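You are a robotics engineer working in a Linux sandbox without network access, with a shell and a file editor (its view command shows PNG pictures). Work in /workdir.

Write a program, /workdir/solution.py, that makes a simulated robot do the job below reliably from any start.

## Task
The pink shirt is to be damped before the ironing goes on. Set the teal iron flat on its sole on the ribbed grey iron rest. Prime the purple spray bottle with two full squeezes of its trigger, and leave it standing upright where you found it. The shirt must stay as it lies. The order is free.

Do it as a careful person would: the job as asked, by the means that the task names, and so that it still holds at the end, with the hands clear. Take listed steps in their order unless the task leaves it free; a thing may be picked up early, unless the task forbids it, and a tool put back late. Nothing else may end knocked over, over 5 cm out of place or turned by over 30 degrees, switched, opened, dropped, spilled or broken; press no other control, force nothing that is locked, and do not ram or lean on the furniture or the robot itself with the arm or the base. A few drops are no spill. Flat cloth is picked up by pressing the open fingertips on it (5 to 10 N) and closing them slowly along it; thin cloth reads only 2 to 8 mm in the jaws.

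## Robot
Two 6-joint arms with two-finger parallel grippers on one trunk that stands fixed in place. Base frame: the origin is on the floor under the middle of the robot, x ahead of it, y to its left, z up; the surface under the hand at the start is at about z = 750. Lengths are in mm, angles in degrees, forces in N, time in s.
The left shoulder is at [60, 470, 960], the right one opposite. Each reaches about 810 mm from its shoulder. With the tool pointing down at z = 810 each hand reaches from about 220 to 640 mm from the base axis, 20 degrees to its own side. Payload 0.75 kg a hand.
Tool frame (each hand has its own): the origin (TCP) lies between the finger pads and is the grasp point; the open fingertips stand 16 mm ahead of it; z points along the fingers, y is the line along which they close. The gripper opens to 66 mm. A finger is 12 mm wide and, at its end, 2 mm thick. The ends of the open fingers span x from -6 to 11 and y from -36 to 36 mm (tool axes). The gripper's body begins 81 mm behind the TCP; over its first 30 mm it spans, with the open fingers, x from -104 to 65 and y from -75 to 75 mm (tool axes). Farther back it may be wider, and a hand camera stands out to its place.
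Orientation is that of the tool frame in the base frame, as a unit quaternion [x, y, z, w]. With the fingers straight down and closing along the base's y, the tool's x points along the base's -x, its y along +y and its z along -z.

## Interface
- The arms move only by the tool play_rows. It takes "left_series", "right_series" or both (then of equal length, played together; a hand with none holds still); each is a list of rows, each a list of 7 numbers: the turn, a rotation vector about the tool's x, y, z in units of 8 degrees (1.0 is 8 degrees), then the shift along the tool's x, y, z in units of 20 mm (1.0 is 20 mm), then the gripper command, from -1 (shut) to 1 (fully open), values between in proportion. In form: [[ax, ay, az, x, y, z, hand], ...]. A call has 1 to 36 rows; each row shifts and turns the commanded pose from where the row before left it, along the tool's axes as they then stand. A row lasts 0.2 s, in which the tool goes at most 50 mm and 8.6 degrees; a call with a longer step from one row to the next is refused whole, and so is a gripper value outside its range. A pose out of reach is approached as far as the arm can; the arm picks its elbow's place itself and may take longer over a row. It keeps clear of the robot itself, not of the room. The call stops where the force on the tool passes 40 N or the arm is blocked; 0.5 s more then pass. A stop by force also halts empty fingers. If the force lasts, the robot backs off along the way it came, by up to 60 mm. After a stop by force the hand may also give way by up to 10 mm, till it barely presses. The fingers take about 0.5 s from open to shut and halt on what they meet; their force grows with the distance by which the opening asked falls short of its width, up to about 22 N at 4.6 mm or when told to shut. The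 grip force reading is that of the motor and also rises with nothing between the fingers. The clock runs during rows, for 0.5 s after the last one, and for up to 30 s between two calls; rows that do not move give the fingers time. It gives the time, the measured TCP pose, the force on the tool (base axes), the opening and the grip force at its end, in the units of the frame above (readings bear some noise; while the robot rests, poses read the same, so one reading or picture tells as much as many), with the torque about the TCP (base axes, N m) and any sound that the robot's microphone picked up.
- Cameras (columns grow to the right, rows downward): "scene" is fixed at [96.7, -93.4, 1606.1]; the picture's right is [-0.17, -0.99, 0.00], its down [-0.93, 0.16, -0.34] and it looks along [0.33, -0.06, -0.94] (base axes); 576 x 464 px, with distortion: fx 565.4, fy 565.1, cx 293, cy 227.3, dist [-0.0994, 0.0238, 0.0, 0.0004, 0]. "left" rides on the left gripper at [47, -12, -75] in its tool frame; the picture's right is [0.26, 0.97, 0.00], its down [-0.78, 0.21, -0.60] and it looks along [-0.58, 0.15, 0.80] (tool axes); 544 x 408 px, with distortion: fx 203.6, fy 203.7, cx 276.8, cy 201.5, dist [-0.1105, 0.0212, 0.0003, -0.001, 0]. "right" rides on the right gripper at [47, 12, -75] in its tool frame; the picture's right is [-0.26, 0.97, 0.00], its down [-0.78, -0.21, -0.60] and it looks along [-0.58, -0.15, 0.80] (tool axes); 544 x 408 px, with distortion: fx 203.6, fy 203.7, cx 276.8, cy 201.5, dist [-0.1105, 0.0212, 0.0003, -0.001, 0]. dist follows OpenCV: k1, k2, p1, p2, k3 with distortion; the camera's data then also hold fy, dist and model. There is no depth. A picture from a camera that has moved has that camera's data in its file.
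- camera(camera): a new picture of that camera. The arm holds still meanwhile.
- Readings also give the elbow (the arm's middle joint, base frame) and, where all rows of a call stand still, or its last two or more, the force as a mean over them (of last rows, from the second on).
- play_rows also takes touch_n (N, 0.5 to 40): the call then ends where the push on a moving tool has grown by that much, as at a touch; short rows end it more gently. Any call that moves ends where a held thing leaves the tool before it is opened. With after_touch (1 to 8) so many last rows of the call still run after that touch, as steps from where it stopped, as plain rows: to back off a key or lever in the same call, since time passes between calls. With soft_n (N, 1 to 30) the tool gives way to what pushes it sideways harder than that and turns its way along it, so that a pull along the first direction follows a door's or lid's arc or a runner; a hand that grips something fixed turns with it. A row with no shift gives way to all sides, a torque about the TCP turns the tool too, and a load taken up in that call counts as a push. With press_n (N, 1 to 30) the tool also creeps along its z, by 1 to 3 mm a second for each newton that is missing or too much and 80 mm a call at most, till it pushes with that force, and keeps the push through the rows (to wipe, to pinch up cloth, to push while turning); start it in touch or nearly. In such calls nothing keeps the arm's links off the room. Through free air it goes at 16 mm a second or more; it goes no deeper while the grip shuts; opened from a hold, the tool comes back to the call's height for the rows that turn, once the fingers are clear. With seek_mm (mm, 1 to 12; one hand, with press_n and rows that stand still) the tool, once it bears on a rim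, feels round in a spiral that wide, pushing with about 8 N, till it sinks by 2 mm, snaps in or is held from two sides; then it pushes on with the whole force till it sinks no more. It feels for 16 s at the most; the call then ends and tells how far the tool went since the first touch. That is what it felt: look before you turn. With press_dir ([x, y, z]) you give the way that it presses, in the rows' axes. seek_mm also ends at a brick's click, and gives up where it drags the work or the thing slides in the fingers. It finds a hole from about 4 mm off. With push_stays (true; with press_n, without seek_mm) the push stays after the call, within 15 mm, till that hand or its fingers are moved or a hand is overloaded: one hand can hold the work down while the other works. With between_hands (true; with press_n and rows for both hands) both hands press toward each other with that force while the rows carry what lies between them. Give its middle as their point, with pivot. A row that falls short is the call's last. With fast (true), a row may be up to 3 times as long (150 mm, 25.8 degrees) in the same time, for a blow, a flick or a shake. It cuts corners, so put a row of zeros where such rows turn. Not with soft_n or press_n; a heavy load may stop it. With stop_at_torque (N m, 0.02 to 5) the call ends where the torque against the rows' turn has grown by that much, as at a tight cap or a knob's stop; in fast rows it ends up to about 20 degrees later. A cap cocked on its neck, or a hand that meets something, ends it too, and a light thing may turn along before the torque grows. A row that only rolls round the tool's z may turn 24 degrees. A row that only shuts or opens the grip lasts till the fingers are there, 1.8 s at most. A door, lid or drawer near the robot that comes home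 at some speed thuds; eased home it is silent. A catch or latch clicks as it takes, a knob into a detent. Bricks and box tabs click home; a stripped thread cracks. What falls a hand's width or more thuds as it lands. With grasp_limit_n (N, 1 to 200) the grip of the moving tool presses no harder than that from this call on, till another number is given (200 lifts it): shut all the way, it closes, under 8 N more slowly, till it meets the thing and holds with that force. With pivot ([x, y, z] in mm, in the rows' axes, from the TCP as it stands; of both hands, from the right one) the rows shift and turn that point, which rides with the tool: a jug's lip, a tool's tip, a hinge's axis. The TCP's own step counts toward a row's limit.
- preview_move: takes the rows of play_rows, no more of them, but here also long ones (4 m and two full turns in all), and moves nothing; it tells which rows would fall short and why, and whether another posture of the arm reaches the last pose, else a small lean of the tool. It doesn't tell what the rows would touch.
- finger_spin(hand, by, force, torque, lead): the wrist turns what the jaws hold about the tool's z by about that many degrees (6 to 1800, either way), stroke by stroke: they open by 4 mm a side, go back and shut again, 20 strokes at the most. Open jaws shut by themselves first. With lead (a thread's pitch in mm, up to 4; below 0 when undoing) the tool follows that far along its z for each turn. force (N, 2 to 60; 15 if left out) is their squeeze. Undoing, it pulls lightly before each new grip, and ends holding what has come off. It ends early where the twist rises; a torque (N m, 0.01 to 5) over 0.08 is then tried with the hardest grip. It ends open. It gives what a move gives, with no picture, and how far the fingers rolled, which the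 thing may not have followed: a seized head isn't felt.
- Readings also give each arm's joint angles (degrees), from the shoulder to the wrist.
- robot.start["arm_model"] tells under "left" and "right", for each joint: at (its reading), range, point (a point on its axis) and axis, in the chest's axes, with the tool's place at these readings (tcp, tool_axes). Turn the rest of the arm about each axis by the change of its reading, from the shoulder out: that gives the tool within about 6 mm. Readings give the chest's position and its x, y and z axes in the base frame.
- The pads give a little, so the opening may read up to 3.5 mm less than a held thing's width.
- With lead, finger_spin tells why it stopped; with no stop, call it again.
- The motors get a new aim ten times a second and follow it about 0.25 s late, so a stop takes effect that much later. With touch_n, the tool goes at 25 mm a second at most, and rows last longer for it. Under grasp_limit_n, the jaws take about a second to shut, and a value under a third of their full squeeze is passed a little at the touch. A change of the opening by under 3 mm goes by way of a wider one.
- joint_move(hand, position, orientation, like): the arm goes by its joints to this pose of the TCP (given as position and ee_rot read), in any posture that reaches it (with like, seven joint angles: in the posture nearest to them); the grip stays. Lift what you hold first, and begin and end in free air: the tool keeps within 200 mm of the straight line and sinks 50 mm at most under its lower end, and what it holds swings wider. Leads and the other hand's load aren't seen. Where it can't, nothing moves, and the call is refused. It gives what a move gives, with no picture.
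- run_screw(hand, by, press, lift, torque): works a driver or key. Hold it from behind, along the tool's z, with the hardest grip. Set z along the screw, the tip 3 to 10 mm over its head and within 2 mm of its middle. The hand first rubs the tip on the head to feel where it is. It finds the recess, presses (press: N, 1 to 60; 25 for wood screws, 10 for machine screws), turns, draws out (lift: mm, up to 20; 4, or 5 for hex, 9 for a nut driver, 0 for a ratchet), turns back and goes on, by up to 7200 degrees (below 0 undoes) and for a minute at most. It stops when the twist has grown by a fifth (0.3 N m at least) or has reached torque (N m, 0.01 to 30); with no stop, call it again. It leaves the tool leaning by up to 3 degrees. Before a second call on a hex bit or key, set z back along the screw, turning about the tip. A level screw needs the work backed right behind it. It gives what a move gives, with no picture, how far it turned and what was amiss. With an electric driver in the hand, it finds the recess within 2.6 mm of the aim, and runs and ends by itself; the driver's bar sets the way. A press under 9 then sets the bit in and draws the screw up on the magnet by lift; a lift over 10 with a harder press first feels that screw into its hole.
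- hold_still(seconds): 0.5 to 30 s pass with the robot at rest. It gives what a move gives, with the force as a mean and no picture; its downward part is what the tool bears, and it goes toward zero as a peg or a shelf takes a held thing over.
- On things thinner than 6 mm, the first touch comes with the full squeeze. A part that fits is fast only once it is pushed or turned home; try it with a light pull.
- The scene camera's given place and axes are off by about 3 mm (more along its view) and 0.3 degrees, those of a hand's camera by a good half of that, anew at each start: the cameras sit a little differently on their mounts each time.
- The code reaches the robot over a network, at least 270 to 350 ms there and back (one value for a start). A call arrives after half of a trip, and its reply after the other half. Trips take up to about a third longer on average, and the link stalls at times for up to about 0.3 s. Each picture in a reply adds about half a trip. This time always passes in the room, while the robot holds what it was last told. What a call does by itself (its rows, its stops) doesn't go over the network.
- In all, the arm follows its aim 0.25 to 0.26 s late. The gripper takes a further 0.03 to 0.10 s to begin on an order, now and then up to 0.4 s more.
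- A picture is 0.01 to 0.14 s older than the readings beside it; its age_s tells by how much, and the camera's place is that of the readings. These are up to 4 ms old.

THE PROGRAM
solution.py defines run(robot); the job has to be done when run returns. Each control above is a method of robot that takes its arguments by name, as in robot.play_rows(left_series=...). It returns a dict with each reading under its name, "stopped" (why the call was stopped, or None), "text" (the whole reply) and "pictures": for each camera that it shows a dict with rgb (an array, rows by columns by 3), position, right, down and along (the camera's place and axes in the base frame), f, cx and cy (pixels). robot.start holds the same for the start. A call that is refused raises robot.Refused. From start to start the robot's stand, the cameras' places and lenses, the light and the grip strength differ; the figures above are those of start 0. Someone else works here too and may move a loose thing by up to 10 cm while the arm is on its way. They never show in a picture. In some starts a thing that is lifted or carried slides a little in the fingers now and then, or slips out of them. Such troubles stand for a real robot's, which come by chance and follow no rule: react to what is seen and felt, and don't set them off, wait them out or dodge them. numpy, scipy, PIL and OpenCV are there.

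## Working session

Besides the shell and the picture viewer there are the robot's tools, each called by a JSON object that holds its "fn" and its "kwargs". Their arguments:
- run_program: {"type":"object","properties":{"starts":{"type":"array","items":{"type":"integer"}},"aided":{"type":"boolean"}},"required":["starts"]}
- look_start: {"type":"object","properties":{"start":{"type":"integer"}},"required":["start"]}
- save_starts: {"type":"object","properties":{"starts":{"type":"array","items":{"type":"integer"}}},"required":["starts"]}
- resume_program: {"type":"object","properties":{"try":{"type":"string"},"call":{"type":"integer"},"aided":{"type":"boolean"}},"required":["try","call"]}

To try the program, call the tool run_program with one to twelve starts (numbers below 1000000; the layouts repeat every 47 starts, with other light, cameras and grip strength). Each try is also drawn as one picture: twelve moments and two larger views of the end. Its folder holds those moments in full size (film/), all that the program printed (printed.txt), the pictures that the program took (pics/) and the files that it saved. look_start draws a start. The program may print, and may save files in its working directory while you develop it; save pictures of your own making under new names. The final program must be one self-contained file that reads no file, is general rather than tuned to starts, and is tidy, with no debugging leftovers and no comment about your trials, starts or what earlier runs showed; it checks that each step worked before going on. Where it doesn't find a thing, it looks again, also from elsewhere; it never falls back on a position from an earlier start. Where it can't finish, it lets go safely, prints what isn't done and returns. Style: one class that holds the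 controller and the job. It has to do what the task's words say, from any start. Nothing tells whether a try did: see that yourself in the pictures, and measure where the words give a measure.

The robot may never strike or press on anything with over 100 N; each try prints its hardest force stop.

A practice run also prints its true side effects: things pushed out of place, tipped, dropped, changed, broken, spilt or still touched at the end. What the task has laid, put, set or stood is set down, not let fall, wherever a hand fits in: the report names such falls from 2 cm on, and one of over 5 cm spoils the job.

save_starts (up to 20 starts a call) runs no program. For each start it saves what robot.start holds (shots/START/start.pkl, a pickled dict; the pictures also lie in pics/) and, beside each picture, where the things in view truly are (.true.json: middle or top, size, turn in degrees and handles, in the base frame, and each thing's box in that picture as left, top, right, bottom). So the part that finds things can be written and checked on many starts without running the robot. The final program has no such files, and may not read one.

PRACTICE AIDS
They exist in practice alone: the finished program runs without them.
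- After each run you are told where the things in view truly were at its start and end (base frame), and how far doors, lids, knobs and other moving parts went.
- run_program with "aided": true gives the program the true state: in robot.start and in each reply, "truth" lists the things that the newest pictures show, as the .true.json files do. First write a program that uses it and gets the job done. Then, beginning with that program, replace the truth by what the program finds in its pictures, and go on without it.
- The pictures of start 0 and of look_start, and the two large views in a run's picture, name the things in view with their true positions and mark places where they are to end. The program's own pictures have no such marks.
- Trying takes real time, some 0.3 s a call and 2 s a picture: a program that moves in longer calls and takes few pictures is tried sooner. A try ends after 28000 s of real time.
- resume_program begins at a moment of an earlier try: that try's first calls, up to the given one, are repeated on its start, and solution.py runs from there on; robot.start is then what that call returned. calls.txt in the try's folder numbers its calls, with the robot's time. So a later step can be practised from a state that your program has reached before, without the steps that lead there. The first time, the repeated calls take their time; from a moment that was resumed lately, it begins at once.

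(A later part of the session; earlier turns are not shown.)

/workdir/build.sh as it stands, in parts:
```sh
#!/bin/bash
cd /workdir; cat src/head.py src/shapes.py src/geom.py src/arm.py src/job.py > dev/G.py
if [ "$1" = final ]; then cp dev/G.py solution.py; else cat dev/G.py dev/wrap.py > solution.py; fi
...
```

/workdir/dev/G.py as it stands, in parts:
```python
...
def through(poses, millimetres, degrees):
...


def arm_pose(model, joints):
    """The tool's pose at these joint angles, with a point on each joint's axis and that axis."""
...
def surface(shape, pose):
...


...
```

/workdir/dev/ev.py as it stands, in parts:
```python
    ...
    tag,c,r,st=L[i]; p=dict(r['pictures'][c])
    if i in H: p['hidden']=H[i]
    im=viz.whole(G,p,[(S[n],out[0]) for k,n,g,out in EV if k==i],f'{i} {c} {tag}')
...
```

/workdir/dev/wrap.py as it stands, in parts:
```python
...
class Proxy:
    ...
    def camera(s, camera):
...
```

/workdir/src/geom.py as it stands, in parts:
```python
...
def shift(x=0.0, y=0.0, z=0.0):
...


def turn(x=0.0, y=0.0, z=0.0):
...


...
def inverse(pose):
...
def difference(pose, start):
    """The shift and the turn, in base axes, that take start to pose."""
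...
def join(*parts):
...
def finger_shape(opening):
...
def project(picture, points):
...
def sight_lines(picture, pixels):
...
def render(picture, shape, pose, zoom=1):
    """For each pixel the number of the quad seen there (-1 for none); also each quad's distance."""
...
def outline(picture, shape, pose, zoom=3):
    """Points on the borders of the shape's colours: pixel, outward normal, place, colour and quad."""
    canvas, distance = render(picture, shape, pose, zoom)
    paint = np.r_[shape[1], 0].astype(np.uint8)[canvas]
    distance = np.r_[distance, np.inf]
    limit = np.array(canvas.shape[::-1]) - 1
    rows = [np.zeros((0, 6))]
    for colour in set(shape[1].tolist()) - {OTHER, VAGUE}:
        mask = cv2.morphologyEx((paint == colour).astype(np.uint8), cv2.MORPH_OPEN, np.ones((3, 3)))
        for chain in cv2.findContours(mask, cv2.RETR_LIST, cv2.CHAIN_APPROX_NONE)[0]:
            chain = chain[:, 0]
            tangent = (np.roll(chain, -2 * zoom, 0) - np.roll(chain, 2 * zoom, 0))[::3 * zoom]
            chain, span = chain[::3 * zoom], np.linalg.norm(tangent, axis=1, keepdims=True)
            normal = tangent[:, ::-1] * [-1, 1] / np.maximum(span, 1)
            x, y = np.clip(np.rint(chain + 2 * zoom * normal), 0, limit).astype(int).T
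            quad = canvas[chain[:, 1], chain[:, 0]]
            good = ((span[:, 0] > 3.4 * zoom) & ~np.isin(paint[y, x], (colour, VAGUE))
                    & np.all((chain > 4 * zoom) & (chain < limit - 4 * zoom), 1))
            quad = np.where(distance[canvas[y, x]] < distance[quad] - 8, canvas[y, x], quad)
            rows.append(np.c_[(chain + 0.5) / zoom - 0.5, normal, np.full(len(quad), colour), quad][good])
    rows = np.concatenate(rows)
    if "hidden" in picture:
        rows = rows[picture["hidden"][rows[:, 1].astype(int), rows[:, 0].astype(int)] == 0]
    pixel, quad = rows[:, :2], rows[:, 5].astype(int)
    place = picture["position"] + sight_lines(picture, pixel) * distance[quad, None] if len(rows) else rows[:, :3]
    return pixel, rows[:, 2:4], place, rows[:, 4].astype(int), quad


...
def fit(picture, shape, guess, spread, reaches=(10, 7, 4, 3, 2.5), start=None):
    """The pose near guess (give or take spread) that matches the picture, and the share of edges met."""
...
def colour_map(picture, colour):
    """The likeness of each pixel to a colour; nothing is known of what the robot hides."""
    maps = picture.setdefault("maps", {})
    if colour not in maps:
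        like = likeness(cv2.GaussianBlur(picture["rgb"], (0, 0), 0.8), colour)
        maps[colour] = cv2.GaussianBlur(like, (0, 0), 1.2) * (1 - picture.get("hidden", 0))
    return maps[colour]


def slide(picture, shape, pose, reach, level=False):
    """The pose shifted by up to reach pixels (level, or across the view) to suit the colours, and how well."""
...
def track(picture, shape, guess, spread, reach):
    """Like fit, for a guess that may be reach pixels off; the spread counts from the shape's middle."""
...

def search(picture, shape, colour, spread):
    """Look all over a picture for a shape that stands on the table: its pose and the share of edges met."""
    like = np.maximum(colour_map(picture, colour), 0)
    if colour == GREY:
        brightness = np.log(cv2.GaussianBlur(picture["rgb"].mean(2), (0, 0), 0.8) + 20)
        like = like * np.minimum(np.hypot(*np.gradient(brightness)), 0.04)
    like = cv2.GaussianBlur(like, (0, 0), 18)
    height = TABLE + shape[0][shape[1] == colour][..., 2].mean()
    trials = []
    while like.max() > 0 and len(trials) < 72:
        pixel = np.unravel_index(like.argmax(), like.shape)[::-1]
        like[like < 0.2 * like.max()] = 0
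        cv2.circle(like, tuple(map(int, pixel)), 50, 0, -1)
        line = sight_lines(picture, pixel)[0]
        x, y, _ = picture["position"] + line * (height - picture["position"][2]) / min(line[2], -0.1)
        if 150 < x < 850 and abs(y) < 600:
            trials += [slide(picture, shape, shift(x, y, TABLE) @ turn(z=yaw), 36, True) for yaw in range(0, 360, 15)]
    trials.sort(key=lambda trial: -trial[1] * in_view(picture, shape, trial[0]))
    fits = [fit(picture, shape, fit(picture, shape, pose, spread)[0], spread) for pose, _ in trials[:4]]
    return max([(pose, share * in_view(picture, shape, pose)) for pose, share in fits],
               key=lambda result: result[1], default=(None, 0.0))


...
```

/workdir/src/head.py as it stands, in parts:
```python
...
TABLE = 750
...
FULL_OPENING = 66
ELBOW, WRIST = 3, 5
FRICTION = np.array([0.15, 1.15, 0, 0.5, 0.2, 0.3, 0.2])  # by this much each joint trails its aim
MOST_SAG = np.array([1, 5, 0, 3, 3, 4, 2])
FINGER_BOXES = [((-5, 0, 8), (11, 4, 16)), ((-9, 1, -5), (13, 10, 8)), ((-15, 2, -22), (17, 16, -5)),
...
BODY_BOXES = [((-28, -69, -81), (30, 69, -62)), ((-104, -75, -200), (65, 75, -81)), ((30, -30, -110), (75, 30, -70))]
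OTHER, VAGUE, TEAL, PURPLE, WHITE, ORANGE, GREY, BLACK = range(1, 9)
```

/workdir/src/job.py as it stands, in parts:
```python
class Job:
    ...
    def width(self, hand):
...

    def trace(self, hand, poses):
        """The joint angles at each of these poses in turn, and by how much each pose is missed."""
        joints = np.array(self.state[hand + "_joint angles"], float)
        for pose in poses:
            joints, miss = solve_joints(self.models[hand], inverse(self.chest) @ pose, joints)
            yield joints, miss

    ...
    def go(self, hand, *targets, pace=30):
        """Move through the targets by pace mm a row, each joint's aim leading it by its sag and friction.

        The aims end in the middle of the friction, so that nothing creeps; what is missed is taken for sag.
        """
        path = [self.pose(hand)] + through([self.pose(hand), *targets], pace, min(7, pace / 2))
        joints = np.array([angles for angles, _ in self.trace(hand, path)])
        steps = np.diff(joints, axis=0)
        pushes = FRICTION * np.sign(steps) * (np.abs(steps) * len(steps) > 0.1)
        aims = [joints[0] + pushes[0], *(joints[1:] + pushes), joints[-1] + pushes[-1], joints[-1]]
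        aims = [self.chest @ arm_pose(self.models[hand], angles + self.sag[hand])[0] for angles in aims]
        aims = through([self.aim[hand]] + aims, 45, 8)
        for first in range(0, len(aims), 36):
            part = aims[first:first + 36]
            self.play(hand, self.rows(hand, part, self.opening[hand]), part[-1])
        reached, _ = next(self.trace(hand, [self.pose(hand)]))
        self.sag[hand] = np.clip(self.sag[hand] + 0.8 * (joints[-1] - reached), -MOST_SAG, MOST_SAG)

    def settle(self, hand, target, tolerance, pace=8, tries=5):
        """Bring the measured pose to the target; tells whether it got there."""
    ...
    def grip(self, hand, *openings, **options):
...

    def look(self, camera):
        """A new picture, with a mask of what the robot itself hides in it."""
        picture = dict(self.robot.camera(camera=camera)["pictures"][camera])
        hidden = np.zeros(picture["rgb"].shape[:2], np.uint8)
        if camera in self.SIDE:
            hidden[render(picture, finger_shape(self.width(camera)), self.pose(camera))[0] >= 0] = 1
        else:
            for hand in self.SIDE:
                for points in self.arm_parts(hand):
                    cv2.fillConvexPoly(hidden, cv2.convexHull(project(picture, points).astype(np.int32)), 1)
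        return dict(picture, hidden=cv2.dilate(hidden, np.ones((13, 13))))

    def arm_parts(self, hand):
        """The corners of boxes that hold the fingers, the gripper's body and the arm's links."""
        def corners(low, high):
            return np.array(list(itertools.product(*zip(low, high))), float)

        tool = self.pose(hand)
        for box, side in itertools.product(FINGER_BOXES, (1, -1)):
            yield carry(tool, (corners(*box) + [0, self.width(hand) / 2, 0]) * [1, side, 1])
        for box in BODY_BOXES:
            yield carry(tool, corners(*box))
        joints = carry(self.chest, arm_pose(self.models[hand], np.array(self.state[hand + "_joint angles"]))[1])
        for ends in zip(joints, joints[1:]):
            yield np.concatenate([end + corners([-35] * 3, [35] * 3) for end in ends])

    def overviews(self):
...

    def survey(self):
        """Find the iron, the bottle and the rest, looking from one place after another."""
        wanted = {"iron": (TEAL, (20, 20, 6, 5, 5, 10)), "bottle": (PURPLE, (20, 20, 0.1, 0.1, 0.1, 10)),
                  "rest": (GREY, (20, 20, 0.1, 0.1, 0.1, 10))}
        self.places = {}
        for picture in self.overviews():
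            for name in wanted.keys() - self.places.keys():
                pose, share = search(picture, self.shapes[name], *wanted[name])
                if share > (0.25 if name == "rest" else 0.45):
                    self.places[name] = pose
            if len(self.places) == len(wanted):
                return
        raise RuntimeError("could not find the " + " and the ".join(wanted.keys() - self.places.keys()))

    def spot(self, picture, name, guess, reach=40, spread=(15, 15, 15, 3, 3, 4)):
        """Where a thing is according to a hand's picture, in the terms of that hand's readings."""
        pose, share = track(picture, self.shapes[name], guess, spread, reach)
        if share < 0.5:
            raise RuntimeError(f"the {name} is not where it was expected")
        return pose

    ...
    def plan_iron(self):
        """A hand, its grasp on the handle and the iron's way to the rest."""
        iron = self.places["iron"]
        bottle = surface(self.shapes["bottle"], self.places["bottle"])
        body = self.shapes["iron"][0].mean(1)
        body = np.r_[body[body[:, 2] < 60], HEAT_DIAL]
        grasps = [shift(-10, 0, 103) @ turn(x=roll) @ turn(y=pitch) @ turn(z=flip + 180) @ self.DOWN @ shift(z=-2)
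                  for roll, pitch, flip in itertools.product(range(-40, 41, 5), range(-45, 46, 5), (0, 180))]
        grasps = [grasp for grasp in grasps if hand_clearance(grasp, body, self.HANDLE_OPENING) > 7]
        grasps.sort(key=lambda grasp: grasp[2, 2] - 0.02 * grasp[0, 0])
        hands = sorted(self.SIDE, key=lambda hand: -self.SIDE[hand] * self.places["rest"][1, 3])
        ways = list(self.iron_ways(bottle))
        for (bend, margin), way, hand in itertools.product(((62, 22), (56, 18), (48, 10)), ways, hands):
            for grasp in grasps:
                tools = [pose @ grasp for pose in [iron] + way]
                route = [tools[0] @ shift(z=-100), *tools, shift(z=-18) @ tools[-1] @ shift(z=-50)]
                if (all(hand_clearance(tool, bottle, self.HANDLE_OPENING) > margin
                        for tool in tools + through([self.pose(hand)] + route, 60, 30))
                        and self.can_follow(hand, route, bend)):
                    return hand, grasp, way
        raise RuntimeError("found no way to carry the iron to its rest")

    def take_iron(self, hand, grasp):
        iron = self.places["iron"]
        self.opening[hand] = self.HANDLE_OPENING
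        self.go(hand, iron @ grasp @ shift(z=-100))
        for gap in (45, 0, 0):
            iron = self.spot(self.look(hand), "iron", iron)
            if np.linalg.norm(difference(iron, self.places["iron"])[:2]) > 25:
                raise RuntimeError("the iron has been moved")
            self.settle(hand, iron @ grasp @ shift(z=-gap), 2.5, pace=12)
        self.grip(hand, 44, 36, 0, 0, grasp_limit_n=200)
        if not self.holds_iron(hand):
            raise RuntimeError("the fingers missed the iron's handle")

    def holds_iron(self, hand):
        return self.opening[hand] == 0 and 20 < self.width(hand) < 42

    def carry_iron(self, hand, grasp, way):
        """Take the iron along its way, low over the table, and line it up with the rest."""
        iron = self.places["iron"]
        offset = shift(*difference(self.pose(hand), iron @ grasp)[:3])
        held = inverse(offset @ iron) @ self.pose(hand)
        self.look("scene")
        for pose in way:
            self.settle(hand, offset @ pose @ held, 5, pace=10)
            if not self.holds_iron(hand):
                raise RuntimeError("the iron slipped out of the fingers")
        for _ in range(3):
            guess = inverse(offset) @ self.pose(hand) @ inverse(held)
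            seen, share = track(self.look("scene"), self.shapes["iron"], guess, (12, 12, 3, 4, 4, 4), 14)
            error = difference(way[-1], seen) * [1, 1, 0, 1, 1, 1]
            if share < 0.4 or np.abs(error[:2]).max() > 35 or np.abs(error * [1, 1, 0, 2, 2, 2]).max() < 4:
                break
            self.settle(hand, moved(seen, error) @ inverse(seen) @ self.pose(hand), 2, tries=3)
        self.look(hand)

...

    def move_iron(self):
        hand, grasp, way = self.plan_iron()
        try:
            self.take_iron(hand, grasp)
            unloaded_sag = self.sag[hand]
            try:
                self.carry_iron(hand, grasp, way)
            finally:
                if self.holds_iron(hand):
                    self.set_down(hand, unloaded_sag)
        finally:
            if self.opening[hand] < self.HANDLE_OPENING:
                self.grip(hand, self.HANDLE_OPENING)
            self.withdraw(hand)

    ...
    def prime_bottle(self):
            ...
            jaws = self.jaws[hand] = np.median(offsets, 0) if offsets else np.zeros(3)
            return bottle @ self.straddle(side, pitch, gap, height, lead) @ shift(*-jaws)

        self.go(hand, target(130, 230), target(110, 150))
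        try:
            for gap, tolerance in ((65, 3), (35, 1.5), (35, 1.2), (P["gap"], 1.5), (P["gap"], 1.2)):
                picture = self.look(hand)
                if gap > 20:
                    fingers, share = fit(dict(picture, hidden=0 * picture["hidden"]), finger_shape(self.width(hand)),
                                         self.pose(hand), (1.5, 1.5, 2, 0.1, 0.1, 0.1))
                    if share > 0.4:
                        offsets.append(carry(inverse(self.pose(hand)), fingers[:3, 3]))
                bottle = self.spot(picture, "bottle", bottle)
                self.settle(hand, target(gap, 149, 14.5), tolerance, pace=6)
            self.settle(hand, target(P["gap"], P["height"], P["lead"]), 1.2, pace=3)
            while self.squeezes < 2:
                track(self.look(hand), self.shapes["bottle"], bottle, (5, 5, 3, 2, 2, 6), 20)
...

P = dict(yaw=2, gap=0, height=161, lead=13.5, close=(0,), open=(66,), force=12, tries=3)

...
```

View /workdir/view/a.png

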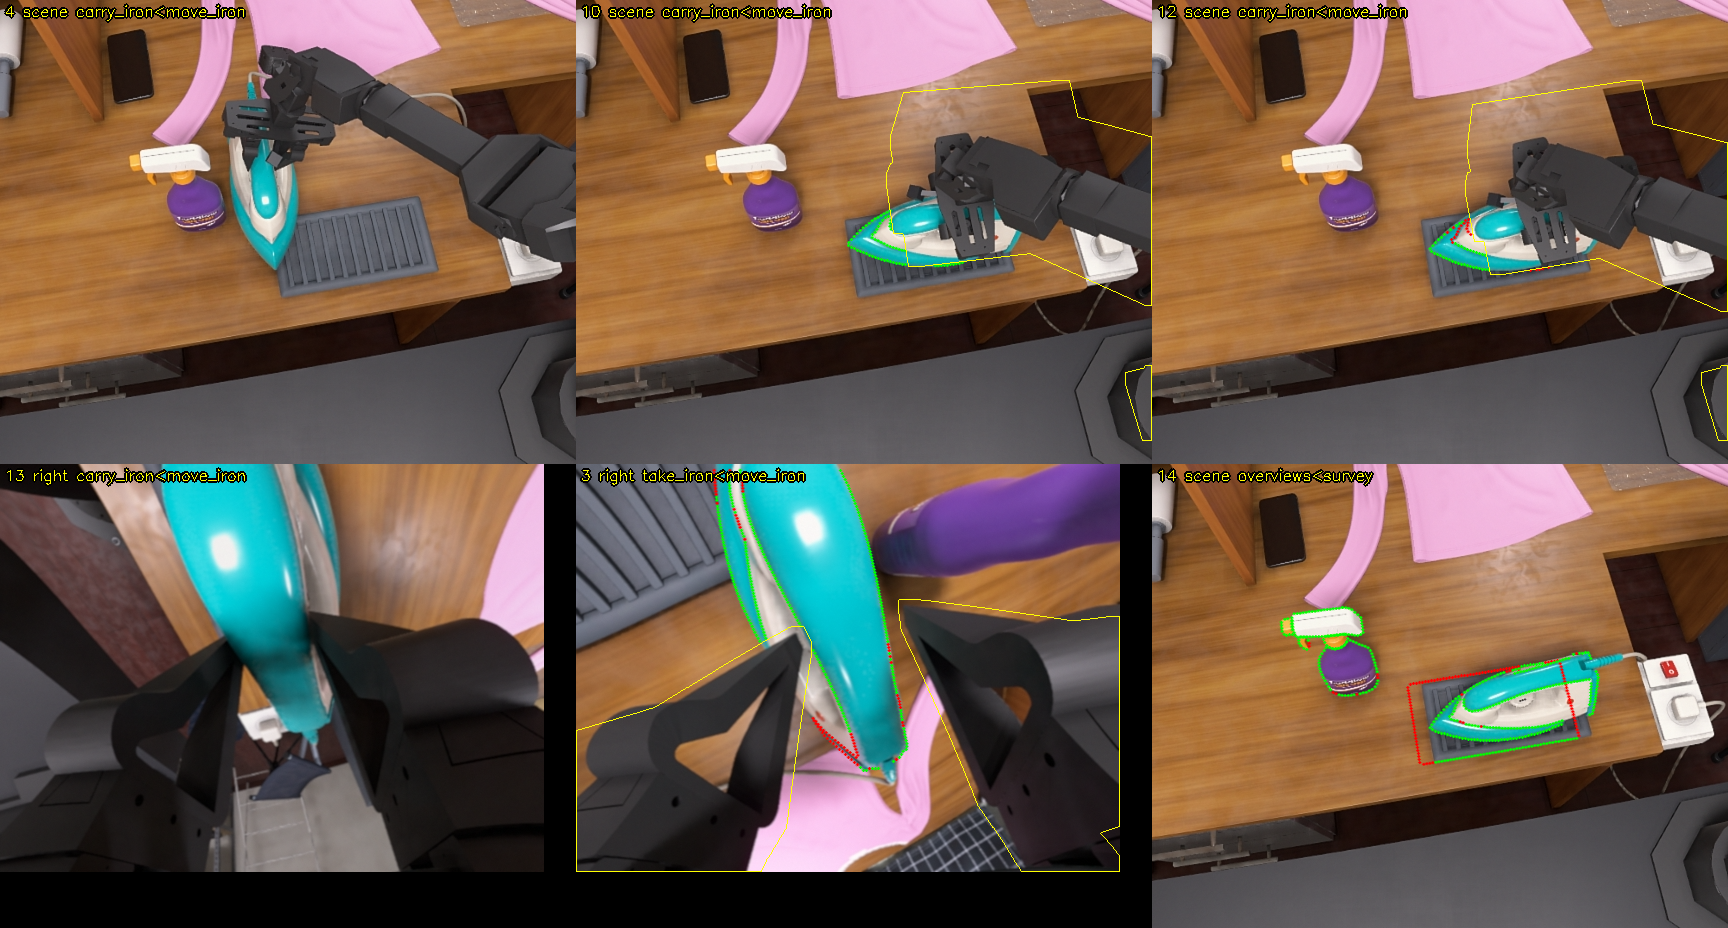

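View /workdir/view/log.png

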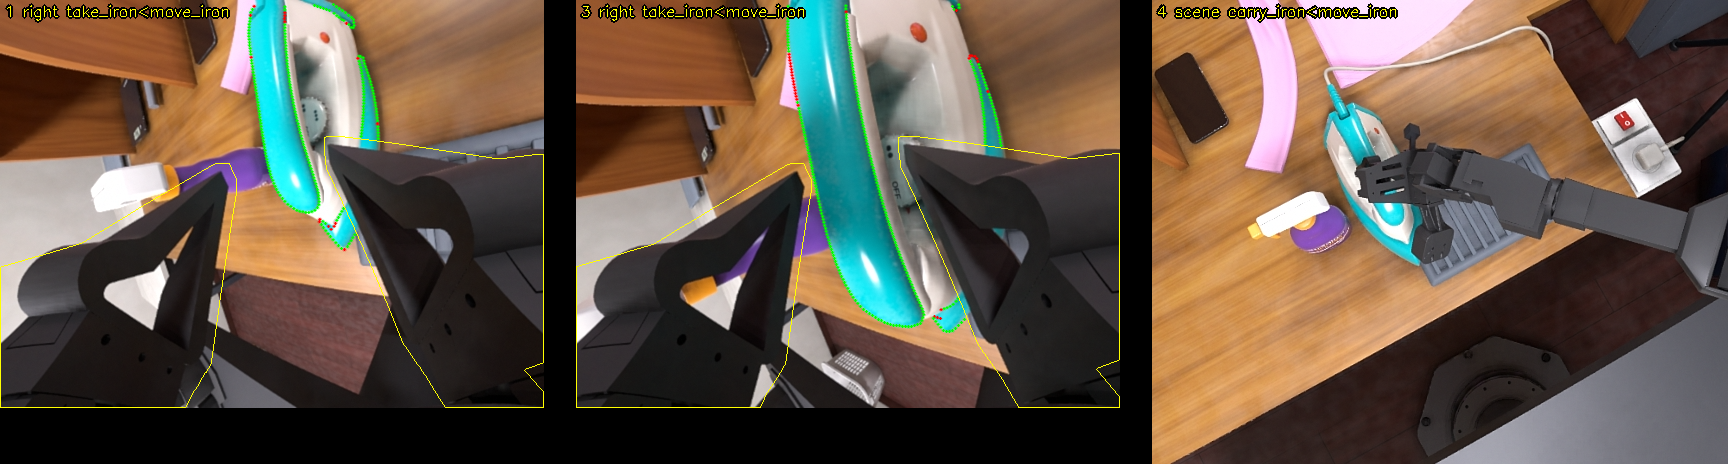

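```bash
cd /workdir && python - <<'E'
j=open('src/job.py').read()
j=j.replace("shift(-10, 0, 103) @","shift(-28, 0, 103) @")
a=j.index("    def carry_iron"); b=j.index("    def move_iron")
j=j[:a]+'''    def lift(self, hand, height):
        """Raise a load to this height by the shoulder alone, which drags it nowhere."""
        self.sag[hand] = self.sag[hand] - LOAD_SAG
        joints, _ = next(self.trace(hand, [self.pose(hand)]))
        steps = [self.pose_at(hand, joints - angle * np.eye(7)[SHOULDER]) for angle in np.arange(0, 8, 0.1)]
        self.settle(hand, min(steps, key=lambda pose: abs(pose[2, 3] - height)), 6, pace=5, tries=4)

    def carry_iron(self, hand, grasp, way):
        """Take the iron along its way, low over the table."""
        iron = self.places["iron"]
        offset = shift(*difference(self.pose(hand), iron @ grasp)[:3])
        held = inverse(offset @ iron) @ self.pose(hand)
        self.look("scene")
        self.lift(hand, (offset @ way[0] @ held)[2, 3])
        for pose in way:
            self.settle(hand, offset @ pose @ held, 5, pace=10, tries=3)
            if not self.holds_iron(hand):
                raise RuntimeError("the iron slipped out of the fingers")
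            seen, _ = track(self.look(hand), self.shapes["iron"], self.pose(hand) @ inverse(self.seen_grasp), (5, 5, 5, 4, 4, 4), 20)
            print("      grasp change", difference(inverse(seen) @ self.pose(hand), self.seen_grasp))
        self.settle(hand, offset @ way[-1] @ held, 2.5, tries=3)

    def set_down(self, hand, unloaded_sag):
        """Lower what the hand holds until it is borne from below, hand its weight over and let go."""
        above, shortfall = self.pose(hand), 0
        for _ in range(16):
            height = self.pose(hand)[2, 3] - 7
            self.go(hand, shift(z=height - above[2, 3]) @ above, pace=3)
            shortfall = max(shortfall + self.pose(hand)[2, 3] - height, 0)
            if shortfall > 22:
                break
        self.sag[hand] = unloaded_sag
        self.go(hand, shift(z=-2) @ self.pose(hand), pace=3)
        self.grip(hand, 27, 32, 40, self.HANDLE_OPENING)

'''+j[b:]
j=j.replace('''            raise RuntimeError("the fingers missed the iron's handle")
''','''            raise RuntimeError("the fingers missed the iron's handle")
        self.seen_grasp = inverse(self.spot(self.look(hand), "iron", iron, 20)) @ self.pose(hand)
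''')
j=j.replace('''aims = [self.chest @ arm_pose(self.models[hand], angles + self.sag[hand])[0] for angles in aims]
        aims = through([self.aim[hand]] + aims, 45, 8)''','''aims = through([self.aim[hand]] + [self.pose_at(hand, angles + self.sag[hand]) for angles in aims], 45, 8)''')
j=j.replace('''    def trace(self''','''    def pose_at(self, hand, joints):
        return self.chest @ arm_pose(self.models[hand], joints)[0]

    def trace(self''')
a=j.index("    def survey"); b=j.index("    def spot")
j=j[:a]+'''    def survey(self):
        """Find the iron, the bottle and the rest, looking from one place after another."""
        wanted = {"iron": (TEAL, (20, 20, 6, 5, 5, 10), 0.45), "bottle": (PURPLE, STANDING, 0.45),
                  "rest": (GREY, STANDING, 0.25)}
        found = {}
        for picture in self.overviews():
            for name, (colour, spread, enough) in wanted.items():
                if name not in found:
                    guesses = [self.places[name]] if name in self.places else []
                    pose, share = search(picture, self.shapes[name], colour, spread, guesses)
                    if share > enough:
                        found[name] = pose
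                if name == "iron" and name in found:
                    picture = hiding(picture, render(picture, self.shapes[name], found[name])[0] >= 0, 5)
            if len(found) == len(wanted):
                self.places = found
                return
        raise RuntimeError("could not find the " + " and the ".join(wanted.keys() - found.keys()))

'''+j[b:]
a=j.index("    def look"); b=j.index("    def arm_parts")
j=j[:a]+'''    def look(self, camera):
        """A new picture, with a mask of what the robot itself hides in it."""
        picture = self.robot.camera(camera=camera)["pictures"][camera]
        if camera in self.SIDE:
            return hiding(picture, render(picture, finger_shape(self.width(camera)), self.pose(camera))[0] >= 0, 13)
        arms = np.zeros(picture["rgb"].shape[:2], np.uint8)
        for hand in self.SIDE:
            for points in self.arm_parts(hand):
                cv2.fillConvexPoly(arms, cv2.convexHull(project(picture, points).astype(np.int32)), 1)
        return hiding(picture, arms, 3)

'''+j[b:]
j=j.replace("force=12, tries=3","force=20, tries=3")
open('src/job.py','w').write(j)
h=open('src/head.py').read()
h=h.replace("ELBOW, WRIST = 3, 5","SHOULDER, ELBOW, WRIST = 1, 3, 5").replace("MOST_SAG =","LOAD_SAG = np.array([0, 1.3, 0, 0.3, 0, 0, 0])  # what the iron's weight adds\nMOST_SAG =")
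h=h.replace("OTHER, VAGUE","STANDING = (20, 20, 0.1, 0.1, 0.1, 10)  # the spread of the pose of a thing that stands on the table\nOTHER, VAGUE")
open('src/head.py','w').write(h)
g=open('src/geom.py').read()
a=g.index("def search"); 
g=g[:a]+'''def search(picture, shape, colour, spread, guesses):
    """Look all over a picture for a shape that stands on the table: its pose and the share of edges met."""
    like = np.maximum(colour_map(picture, colour), 0)
    if colour == GREY:
        brightness = np.log(cv2.GaussianBlur(picture["rgb"].mean(2), (0, 0), 0.8) + 20)
        like = like * np.minimum(np.hypot(*np.gradient(brightness)), 0.04)
    like = cv2.GaussianBlur(like, (0, 0), 18)
    height = TABLE + shape[0][shape[1] == colour][..., 2].mean()
    trials = []
    while like.max() > 0 and len(trials) < 72:
        pixel = np.unravel_index(like.argmax(), like.shape)[::-1]
        like[like < 0.2 * like.max()] = 0
        cv2.circle(like, tuple(map(int, pixel)), 50, 0, -1)
        line = sight_lines(picture, pixel)[0]
        x, y, _ = picture["position"] + line * (height - picture["position"][2]) / min(line[2], -0.1)
        if 150 < x < 850 and abs(y) < 600:
            trials += [slide(picture, shape, shift(x, y, TABLE) @ turn(z=yaw), 36, True) for yaw in range(0, 360, 15)]
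    trials.sort(key=lambda trial: -trial[1] * in_view(picture, shape, trial[0]))
    starts = guesses + [pose for pose, _ in trials[:4]]
    fits = [fit(picture, shape, fit(picture, shape, pose, spread)[0], spread) for pose in starts]
    return max([(pose, share * in_view(picture, shape, pose)) for pose, share in fits],
               key=lambda result: result[1], default=(None, 0.0))


def in_view(picture, shape, pose):
    """The share of the shape's outline that is neither outside the picture nor hidden."""
    pixels = project(picture, surface(shape, pose))
    inside = np.mean(np.all((pixels > 0) & (pixels < picture["rgb"].shape[1::-1]), 1))
    return inside * outline(picture, shape, pose, 2)[-1]


def hiding(picture, mask, rim):
    """The picture with this mask, widened to a rim of so many pixels, added to what is hidden in it."""
    mask = cv2.dilate(mask.astype(np.uint8), np.ones((rim, rim)))
    return dict(picture, hidden=mask | picture.get("hidden", 0), maps={})
'''
g=g.replace('''    if "hidden" in picture:
        rows = rows[picture["hidden"][rows[:, 1].astype(int), rows[:, 0].astype(int)] == 0]
''','''    shown = picture["hidden"][rows[:, 1].astype(int), rows[:, 0].astype(int)] == 0
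    rows = rows[shown]
''').replace("rows[:, 4].astype(int), quad","rows[:, 4].astype(int), len(rows) / max(len(shown), 1)").replace("pixel, outward normal, place, colour and quad.","pixel, outward normal, place, colour; the share not hidden.")
g=g.replace('''maps = picture.setdefault("maps", {})''','''maps = picture["maps"]''').replace('''picture.get("hidden", 0))
    return maps''','''picture["hidden"])
    return maps''')
open('src/geom.py','w').write(g)
e=open('dev/ev.py').read().replace("if i in H: p['hidden']=H[i]","p['hidden']=H[i] if i in H else np.zeros(p['rgb'].shape[:2],np.uint8)")
open('dev/ev.py','w').write(e)
E
./build.sh; python dev/t9.py
```

```text
[0. 0. 0.] right [-20.   5. 180.] 7 90 t 0.4 elbow 69.0 roll 152.0 clear 26
     ('left', 1, 0)
[100. 100.   0.] right [-40.  35.  -0.] 7 90 t 8.5 elbow 56.0 roll -6.0 clear 35
     ('left', 1, 0)
[100.  50.   0.] right [-30.  35. 180.] 7 90 t 2.6 elbow 62.0 roll 165.0 clear 26
     ('left', 1, 0)
[ 0. 50.  0.] right [-25.  10. 180.] 7 90 t 0.7 elbow 67.0 roll 167.0 clear 29
     ('left', 1, 0)
[50. 50.  0.] right [-25.  25. 180.] 7 90 t 1.3 elbow 66.0 roll 164.0 clear 24
     ('left', 1, 0)
[ 50. 100.   0.] right [-30.  35.  -0.] 7 90 t 2.9 elbow 64.0 roll -7.0 clear 26
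     ('left', 1, 0)
```

{"fn": "run_program", "kwargs": {"starts": [0,1,2], "aided": true}}

```text
start 0: the program ran to its end; ended at 199 s after 104 calls; force stops 2, the hardest at 40 N; side effects: none; picture: runs/013_start0/film.png
truly, at the start (base frame, mm): iron middle [460.0, -107.0, 817.0], turned 179.0 degrees; silicone iron rest middle [360.0, -230.0, 755.0], turned -90.0 degrees; linen spray trigger middle [450.0, 39.0, 930.0], turned to -0.0 degrees (shut 0.0, open 20.0); linen spray middle [450.0, 8.0, 862.0], turned -90.0 degrees; heat dial middle [475.0, -107.0, 817.0], turned to 0.0 degrees (shut 0.0, open 270.0); iron plug middle [310.0, -520.0, 755.0], turned 0.0 degrees; socket switch middle [382.0, -513.0, 752.0], turned to 12.0 degrees (shut -12.0, open 12.0); cord guard middle [602.0, -110.0, 842.0], turned to -10.0 degrees (shut -10.0, open 100.0)
truly, at the end (base frame, mm): iron middle [365.0, -234.0, 820.0], turned 91.0 degrees; silicone iron rest middle [359.0, -230.0, 755.0], turned -90.0 degrees; linen spray trigger middle [443.0, 47.0, 930.0], turned to -0.0 degrees (shut 0.0, open 20.0); cord guard middle [367.0, -373.0, 861.0], turned to -7.9 degrees (shut -10.0, open 100.0); iron plug middle [310.0, -520.0, 755.0], turned 0.0 degrees; socket switch middle [382.0, -513.0, 752.0], turned to 12.0 degrees (shut -12.0, open 12.0); heat dial middle [365.0, -249.0, 822.0], turned to 0.0 degrees (shut 0.0, open 270.0)
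truly, parts that move: linen spray trigger turns from 0 (shut) to 20 (open) degrees: -0 at the start, -0 to 20 on the way, -0 at the end; heat dial turns from 0 (shut) to 270 (open) degrees: 0 at the start, 0 to 2.4 on the way, 0 at the end; socket switch turns from -12 (shut) to 12 (open) degrees: 12 at the start, 12 to 12 on the way, 12 at the end; cord guard turns from -10 (shut) to 100 (open) degrees: -10 at the start, -10 to -7.7 on the way, -7.9 at the end
3.9  16.8 918.7] F [-2  5  0] w 65.9 0.3 [  67.3   50.8   78.2 -103.5   75.6  131.5]  I[365, -234, 820] y91 t0 z761 B[450, 13, 864] y-91 t2 R[359, -230, 755] y-90 t0 trig -0.0 
PIC 26 left prime_bottle  I[365, -234, 820] y91 t0 z761 B[450, 13, 864] y-91 t2 R[359, -230, 755] y-90 t0 trig -0.0
   track [454.7   8.6 758.4] yaw 90.6 tilt 1.9 share 0.84 change [-1.1  8.4  1.2  2.2  0.3 -0.3]
      jaws in bottle [ 12.2  -0.5 160.   -0.2   2.2   2.6] off [ 0.  -0.7 -1.4]
  . 182.8 prime_bottle l n1 [453.8  16.3 918.6] F [-4 11  1] w 47.1 22.1 [  67.3   50.8   78.1 -103.5   75.5  131.9]  I[365, -234, 820] y91 t0 z761 B[449, 19, 865] y-91 t5 R[359, -230, 755] y-90 t0 trig 20.0 ['heard: click']
  . 184.2 prime_bottle l n1 [454.   16.  919.4] F [ 0 -4 -1] w 65.8 0.2 [  67.3   50.8   78.1 -103.7   75.6  131.9]  I[365, -234, 820] y91 t0 z761 B[448, 12, 864] y-91 t2 R[359, -230, 755] y-90 t0 trig -0.0 
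PIC 27 left prime_bottle  I[365, -234, 820] y91 t0 z761 B[448, 12, 864] y-91 t2 R[359, -230, 755] y-90 t0 trig -0.0
   track [454.1   7.6 758.2] yaw 90.5 tilt 2.0 share 0.83 change [-1.7  7.5  1.   2.1 -0.1 -0.4]
      jaws in bottle [ 11.9  -2.4 160.9  -0.    2.6   2.5] off [ 0.  -0.7 -1.4]
  . 187.7 settle<prime_bottle l n9 [454.7  18.5 903.9] F [ 2 -5 -2] w 65.8 0.1 [  67.1   52.7   78.  -104.1   76.1  133.4]  I[365, -234, 820] y91 t0 z761 B[449, 15, 863] y-91 t1 R[359, -230, 755] y-90 t0 trig -0.0 
   settled True [-0.9 -1.2  0.2  0.2  0.3 -0.3] sag [ 0.  -0.5 -0.6 -0.1 -0.2 -0.4]
PIC 28 left prime_bottle  I[365, -234, 820] y91 t0 z761 B[449, 15, 863] y-91 t1 R[359, -230, 755] y-90 t0 trig -0.0
   track [453.4   8.3 757.4] yaw 90.2 tilt 1.1 share 0.86 change [-2.4  8.2  0.2  0.6  0.1 -0.7]
      jaws in bottle [  9.6  -2.8 146.4  -0.3   0.8   2.9] off [ 0.  -0.7 -1.4]
  . 191.6 settle<prime_bottle l n12 [419.5  15.4 901.2] F [ 0  2 -2] w 65.8 0.1 [  71.    51.1   81.7 -101.9   78.8  134.5]  I[365, -234, 820] y91 t0 z761 B[445, 16, 862] y-85 t0 R[359, -230, 755] y-90 t0 trig -0.0 
   settled True [-0.7  0.1  2.1 -0.2 -0.2  0.2] sag [ 0.1 -0.6 -0.6  0.   0.1 -0.4]
  . 194.0 withdraw<prime_bottle l n8 [370.5  12.5 900.9] F [ 3 -5 -4] w 65.8 0.1 [ 76.6  49.7  85.1 -98.1  83.2 135.8]  I[365, -234, 820] y91 t0 z761 B[445, 16, 862] y-85 t0 R[359, -230, 755] y-90 t0 trig -0.0 
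  . 199.3 withdraw<prime_bottle l n22 [ 299.2  492.5 1090.7] F [ -4   1 -10] w 65.8 0.0 [ -6.3 -22.2 106.4   1.1  95.9  -6.9]  I[365, -234, 820] y91 t0 z761 R[359, -230, 755] y-90 t0 trig -0.0 
done 2

start 1: the program ran to its end; ended at 210 s after 77 calls; force stops 3, the hardest at 40 N; side effects: none; picture: runs/013_start1/film.png
truly, at the start (base frame, mm): iron middle [560.0, -7.0, 817.0], turned 179.0 degrees; silicone iron rest middle [460.0, -130.0, 755.0], turned -90.0 degrees; linen spray trigger middle [550.0, 139.0, 930.0], turned to -0.0 degrees (shut 0.0, open 20.0); linen spray middle [550.0, 108.0, 862.0], turned -90.0 degrees; heat dial middle [575.0, -7.0, 817.0], turned to 0.0 degrees (shut 0.0, open 270.0); iron plug middle [410.0, -420.0, 755.0], turned 0.0 degrees; socket switch middle [482.0, -413.0, 752.0], turned to 12.0 degrees (shut -12.0, open 12.0); cord guard middle [702.0, -10.0, 842.0], turned to -10.0 degrees (shut -10.0, open 100.0)
truly, at the end (base frame, mm): iron middle [574.0, -8.0, 816.0], turned 173.0 degrees; silicone iron rest middle [459.0, -131.0, 755.0], turned -90.0 degrees; linen spray trigger middle [550.0, 139.0, 930.0], turned to -0.0 degrees (shut 0.0, open 20.0); iron plug middle [410.0, -420.0, 755.0], turned 0.0 degrees; socket switch middle [482.0, -413.0, 752.0], turned to 12.0 degrees (shut -12.0, open 12.0)
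truly, parts that move: linen spray trigger turns from 0 (shut) to 20 (open) degrees: -0 at the start, -0 to -0 on the way, -0 at the end; heat dial turns from 0 (shut) to 270 (open) degrees: 0 at the start, 0 to 0 on the way, 0 at the end; socket switch turns from -12 (shut) to 12 (open) degrees: 12 at the start, 12 to 12 on the way, 12 at the end; cord guard turns from -10 (shut) to 100 (open) degrees: -10 at the start, -10 to -8.8 on the way, -10 at the end
45 B[550, 108, 862] y-90 t0 R[459, -130, 755] y-90 t0 trig -0.0
  . 187.7 settle<lift<carry_iron<move_iron r n8 [604.3 -17.3 860.2] F [ 14  13 -13] w 31.9 33.0 [ 41.7  54.3  52.9 -15.4  27.6  77. ]  I[572, -8, 816] y173 t5 z747 B[550, 108, 862] y-90 t0 R[459, -131, 755] y-90 t0 trig -0.0 
  . 189.3 settle<lift<carry_iron<move_iron r n8 [604.2 -18.2 859.8] F [-11 -11   0] w 31.9 32.9 [ 41.7  54.2  53.  -15.6  27.8  77.3]  I[572, -10, 816] y173 t5 z746 B[550, 108, 862] y-90 t0 R[459, -131, 755] y-90 t0 trig -0.0 ['stopped in row 5 (right hand): the force on the tool passed its limit at 40 N (the readings are from after the stop); the commanded pose is now the measured one']
  . 191.4 set_down<move_iron r n6 [605.4 -18.3 860.6] F [ 6  7 -8] w 31.9 32.9 [ 41.7  54.3  53.  -15.8  27.4  77.9]  I[573, -9, 817] y172 t5 z748 B[550, 108, 862] y-90 t0 R[459, -131, 755] y-90 t0 trig -0.0 
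  . 193.5 set_down<move_iron r n6 [605.8 -18.1 861.1] F [10 11 -6] w 31.8 32.4 [ 41.7  54.3  53.  -15.9  27.2  77.7]  I[574, -9, 817] y172 t4 z749 B[550, 108, 862] y-90 t0 R[459, -131, 755] y-90 t0 trig -0.0 
  . 195.6 set_down<move_iron r n6 [605.7 -18.7 860.4] F [ 3  4 -3] w 31.8 33.0 [ 41.7  54.3  53.1 -16.1  27.3  77.8]  I[573, -9, 816] y173 t5 z748 B[550, 108, 862] y-90 t0 R[459, -131, 755] y-90 t0 trig -0.0 
  . 197.6 set_down<move_iron r n6 [605.9 -17.  859.5] F [ 5  5 -7] w 31.8 32.9 [ 41.7  54.5  52.7 -15.5  27.2  76.9]  I[573, -9, 816] y173 t5 z746 B[550, 108, 862] y-90 t0 R[459, -131, 755] y-90 t0 trig -0.0 
  . 199.3 set_down<move_iron r n4 [606.6 -17.2 859. ] F [-8 -7  1] w 31.8 33.5 [ 41.7  54.8  52.3 -15.9  27.5  77.7]  I[574, -8, 816] y173 t5 z746 B[550, 108, 862] y-90 t0 R[459, -131, 755] y-90 t0 trig -0.0 
  . 201.3 set_down<move_iron r n4 [606.2 -16.9 858.9] F [6 6 0] w 54.4 0.1 [ 41.7  54.8  52.3 -15.6  27.5  77.6]  I[574, -8, 816] y173 t5 z746 B[550, 108, 862] y-90 t0 R[459, -131, 755] y-90 t0 trig -0.0 
  . 204.0 withdraw<move_iron r n9 [575.7 -38.2 885.6] F [16 14 -2] w 54.4 0.1 [ 42.2  44.   67.7 -19.2  23.5  82. ]  I[574, -8, 816] y173 t5 z746 B[550, 108, 862] y-90 t0 R[459, -131, 755] y-90 t0 trig -0.0 
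  . 209.5 withdraw<move_iron r n23 [ 297.3 -488.1 1093.3] F [0 1 2] w 66.3 0.0 [ -6.6 -23.4 107.    2.7  95.3  -7.5]  I[574, -8, 816] y173 t5 z746 R[459, -131, 755] y-90 t0 trig -0.0 
Setback: stopped in row 5 (right hand): the force on the tool passed its limit at 40 N (the readings are from after the stop); the commanded pose is now the measured one
done 0

start 2: the program ran to its end; ended at 151 s after 68 calls; force stops 4, the hardest at 40 N; side effects: none; picture: runs/013_start2/film.png
truly, at the start (base frame, mm): iron middle [560.0, -57.0, 817.0], turned 179.0 degrees; silicone iron rest middle [460.0, -180.0, 755.0], turned -90.0 degrees; linen spray trigger middle [550.0, 89.0, 930.0], turned to -0.0 degrees (shut 0.0, open 20.0); heat dial middle [575.0, -57.0, 817.0], turned to 0.0 degrees (shut 0.0, open 270.0); iron plug middle [410.0, -470.0, 755.0], turned 0.0 degrees; linen spray middle [550.0, 58.0, 862.0], turned -90.0 degrees; socket switch middle [482.0, -463.0, 752.0], turned to 12.0 degrees (shut -12.0, open 12.0); cord guard middle [702.0, -60.0, 842.0], turned to -10.0 degrees (shut -10.0, open 100.0)
truly, at the end (base frame, mm): iron middle [575.0, -52.0, 816.0], turned 175.0 degrees; silicone iron rest middle [459.0, -181.0, 755.0], turned -90.0 degrees; linen spray trigger middle [550.0, 89.0, 930.0], turned to -0.0 degrees (shut 0.0, open 20.0); iron plug middle [410.0, -470.0, 755.0], turned 0.0 degrees; socket switch middle [482.0, -463.0, 752.0], turned to 12.0 degrees (shut -12.0, open 12.0)
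truly, parts that move: linen spray trigger turns from 0 (shut) to 20 (open) degrees: -0 at the start, -0 to -0 on the way, -0 at the end; heat dial turns from 0 (shut) to 270 (open) degrees: 0 at the start, 0 to 0 on the way, 0 at the end; socket switch turns from -12 (shut) to 12 (open) degrees: 12 at the start, 12 to 12 on the way, 12 at the end; cord guard turns from -10 (shut) to 100 (open) degrees: -10 at the start, -10 to -9.1 on the way, -9.9 at the end
g -0.0
  . 128.4 settle<lift<carry_iron<move_iron r n7 [598.5 -49.4 862.2] F [ -6  -4 -12] w 32.4 28.8 [  37.6   48.7   62.     3.    25.7 -129.5]  I[573, -53, 816] y175 t5 z748 B[550, 58, 862] y-90 t0 R[460, -180, 755] y-90 t0 trig -0.0 
  . 130.1 settle<lift<carry_iron<move_iron r n7 [599.4 -49.9 863. ] F [ 7  6 -1] w 32.4 29.0 [  37.6   48.7   62.1    2.3   25.3 -128.4]  I[575, -53, 817] y174 t4 z748 B[550, 58, 862] y-90 t0 R[460, -180, 755] y-90 t0 trig -0.0 ['stopped in row 5 (right hand): the force on the tool passed its limit at 40 N (the readings are from after the stop); the commanded pose is now the measured one']
  . 132.1 set_down<move_iron r n6 [600.1 -50.1 862.1] F [  8   5 -10] w 32.4 28.8 [  37.7   48.7   62.7    1.7   24.  -127.5]  I[575, -54, 816] y175 t5 z746 B[550, 58, 862] y-90 t0 R[459, -181, 755] y-90 t0 trig -0.0 
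  . 134.1 set_down<move_iron r n6 [599.3 -49.1 863.3] F [13 10 -6] w 32.4 29.3 [  37.7   48.7   62.3    1.9   24.8 -128.1]  I[575, -53, 817] y175 t4 z749 B[550, 58, 862] y-90 t0 R[459, -181, 755] y-90 t0 trig -0.0 
  . 136.1 set_down<move_iron r n6 [600.  -48.7 862.9] F [-2 -1 -7] w 32.4 28.9 [  37.7   48.7   62.4    2.5   24.2 -128.5]  I[575, -52, 817] y175 t5 z748 B[550, 58, 862] y-90 t0 R[459, -181, 755] y-90 t0 trig -0.0 
  . 138.1 set_down<move_iron r n6 [600.1 -49.8 862.5] F [-14 -12  -4] w 32.4 28.9 [  37.6   48.8   62.2    2.5   24.7 -128.1]  I[575, -53, 817] y174 t5 z747 B[550, 58, 862] y-90 t0 R[459, -181, 755] y-90 t0 trig -0.0 
  . 139.7 set_down<move_iron r n4 [600.8 -48.9 861.3] F [7 5 0] w 32.4 28.9 [  37.7   49.    62.2    1.8   24.2 -127.3]  I[575, -53, 816] y175 t5 z745 B[550, 58, 862] y-90 t0 R[459, -181, 755] y-90 t0 trig -0.0 
  . 141.8 set_down<move_iron r n4 [600.4 -48.5 861.2] F [8 5 0] w 54.6 0.0 [  37.7   49.    62.3    2.1   24.1 -127.6]  I[575, -52, 816] y175 t5 z746 B[550, 58, 862] y-90 t0 R[459, -181, 755] y-90 t0 trig -0.0 
  . 144.4 withdraw<move_iron r n8 [570.  -70.6 893.8] F [ 2  2 -3] w 54.6 0.1 [  37.7   38.5   75.3    3.1   21.7 -128.4]  I[575, -52, 816] y175 t5 z746 B[550, 58, 862] y-90 t0 R[459, -181, 755] y-90 t0 trig -0.0 
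  . 150.8 withdraw<move_iron r n28 [ 296.4 -493.3 1095.1] F [-2  2  0] w 66.0 0.0 [ -6.5 -23.4 106.5   1.1  95.7  -6.3]  I[575, -52, 816] y175 t5 z746 R[459, -181, 755] y-90 t0 trig -0.0 
Setback: stopped in row 5 (right hand): the force on the tool passed its limit at 40 N (the readings are from after the stop); the commanded pose is now the measured one
done 0
```

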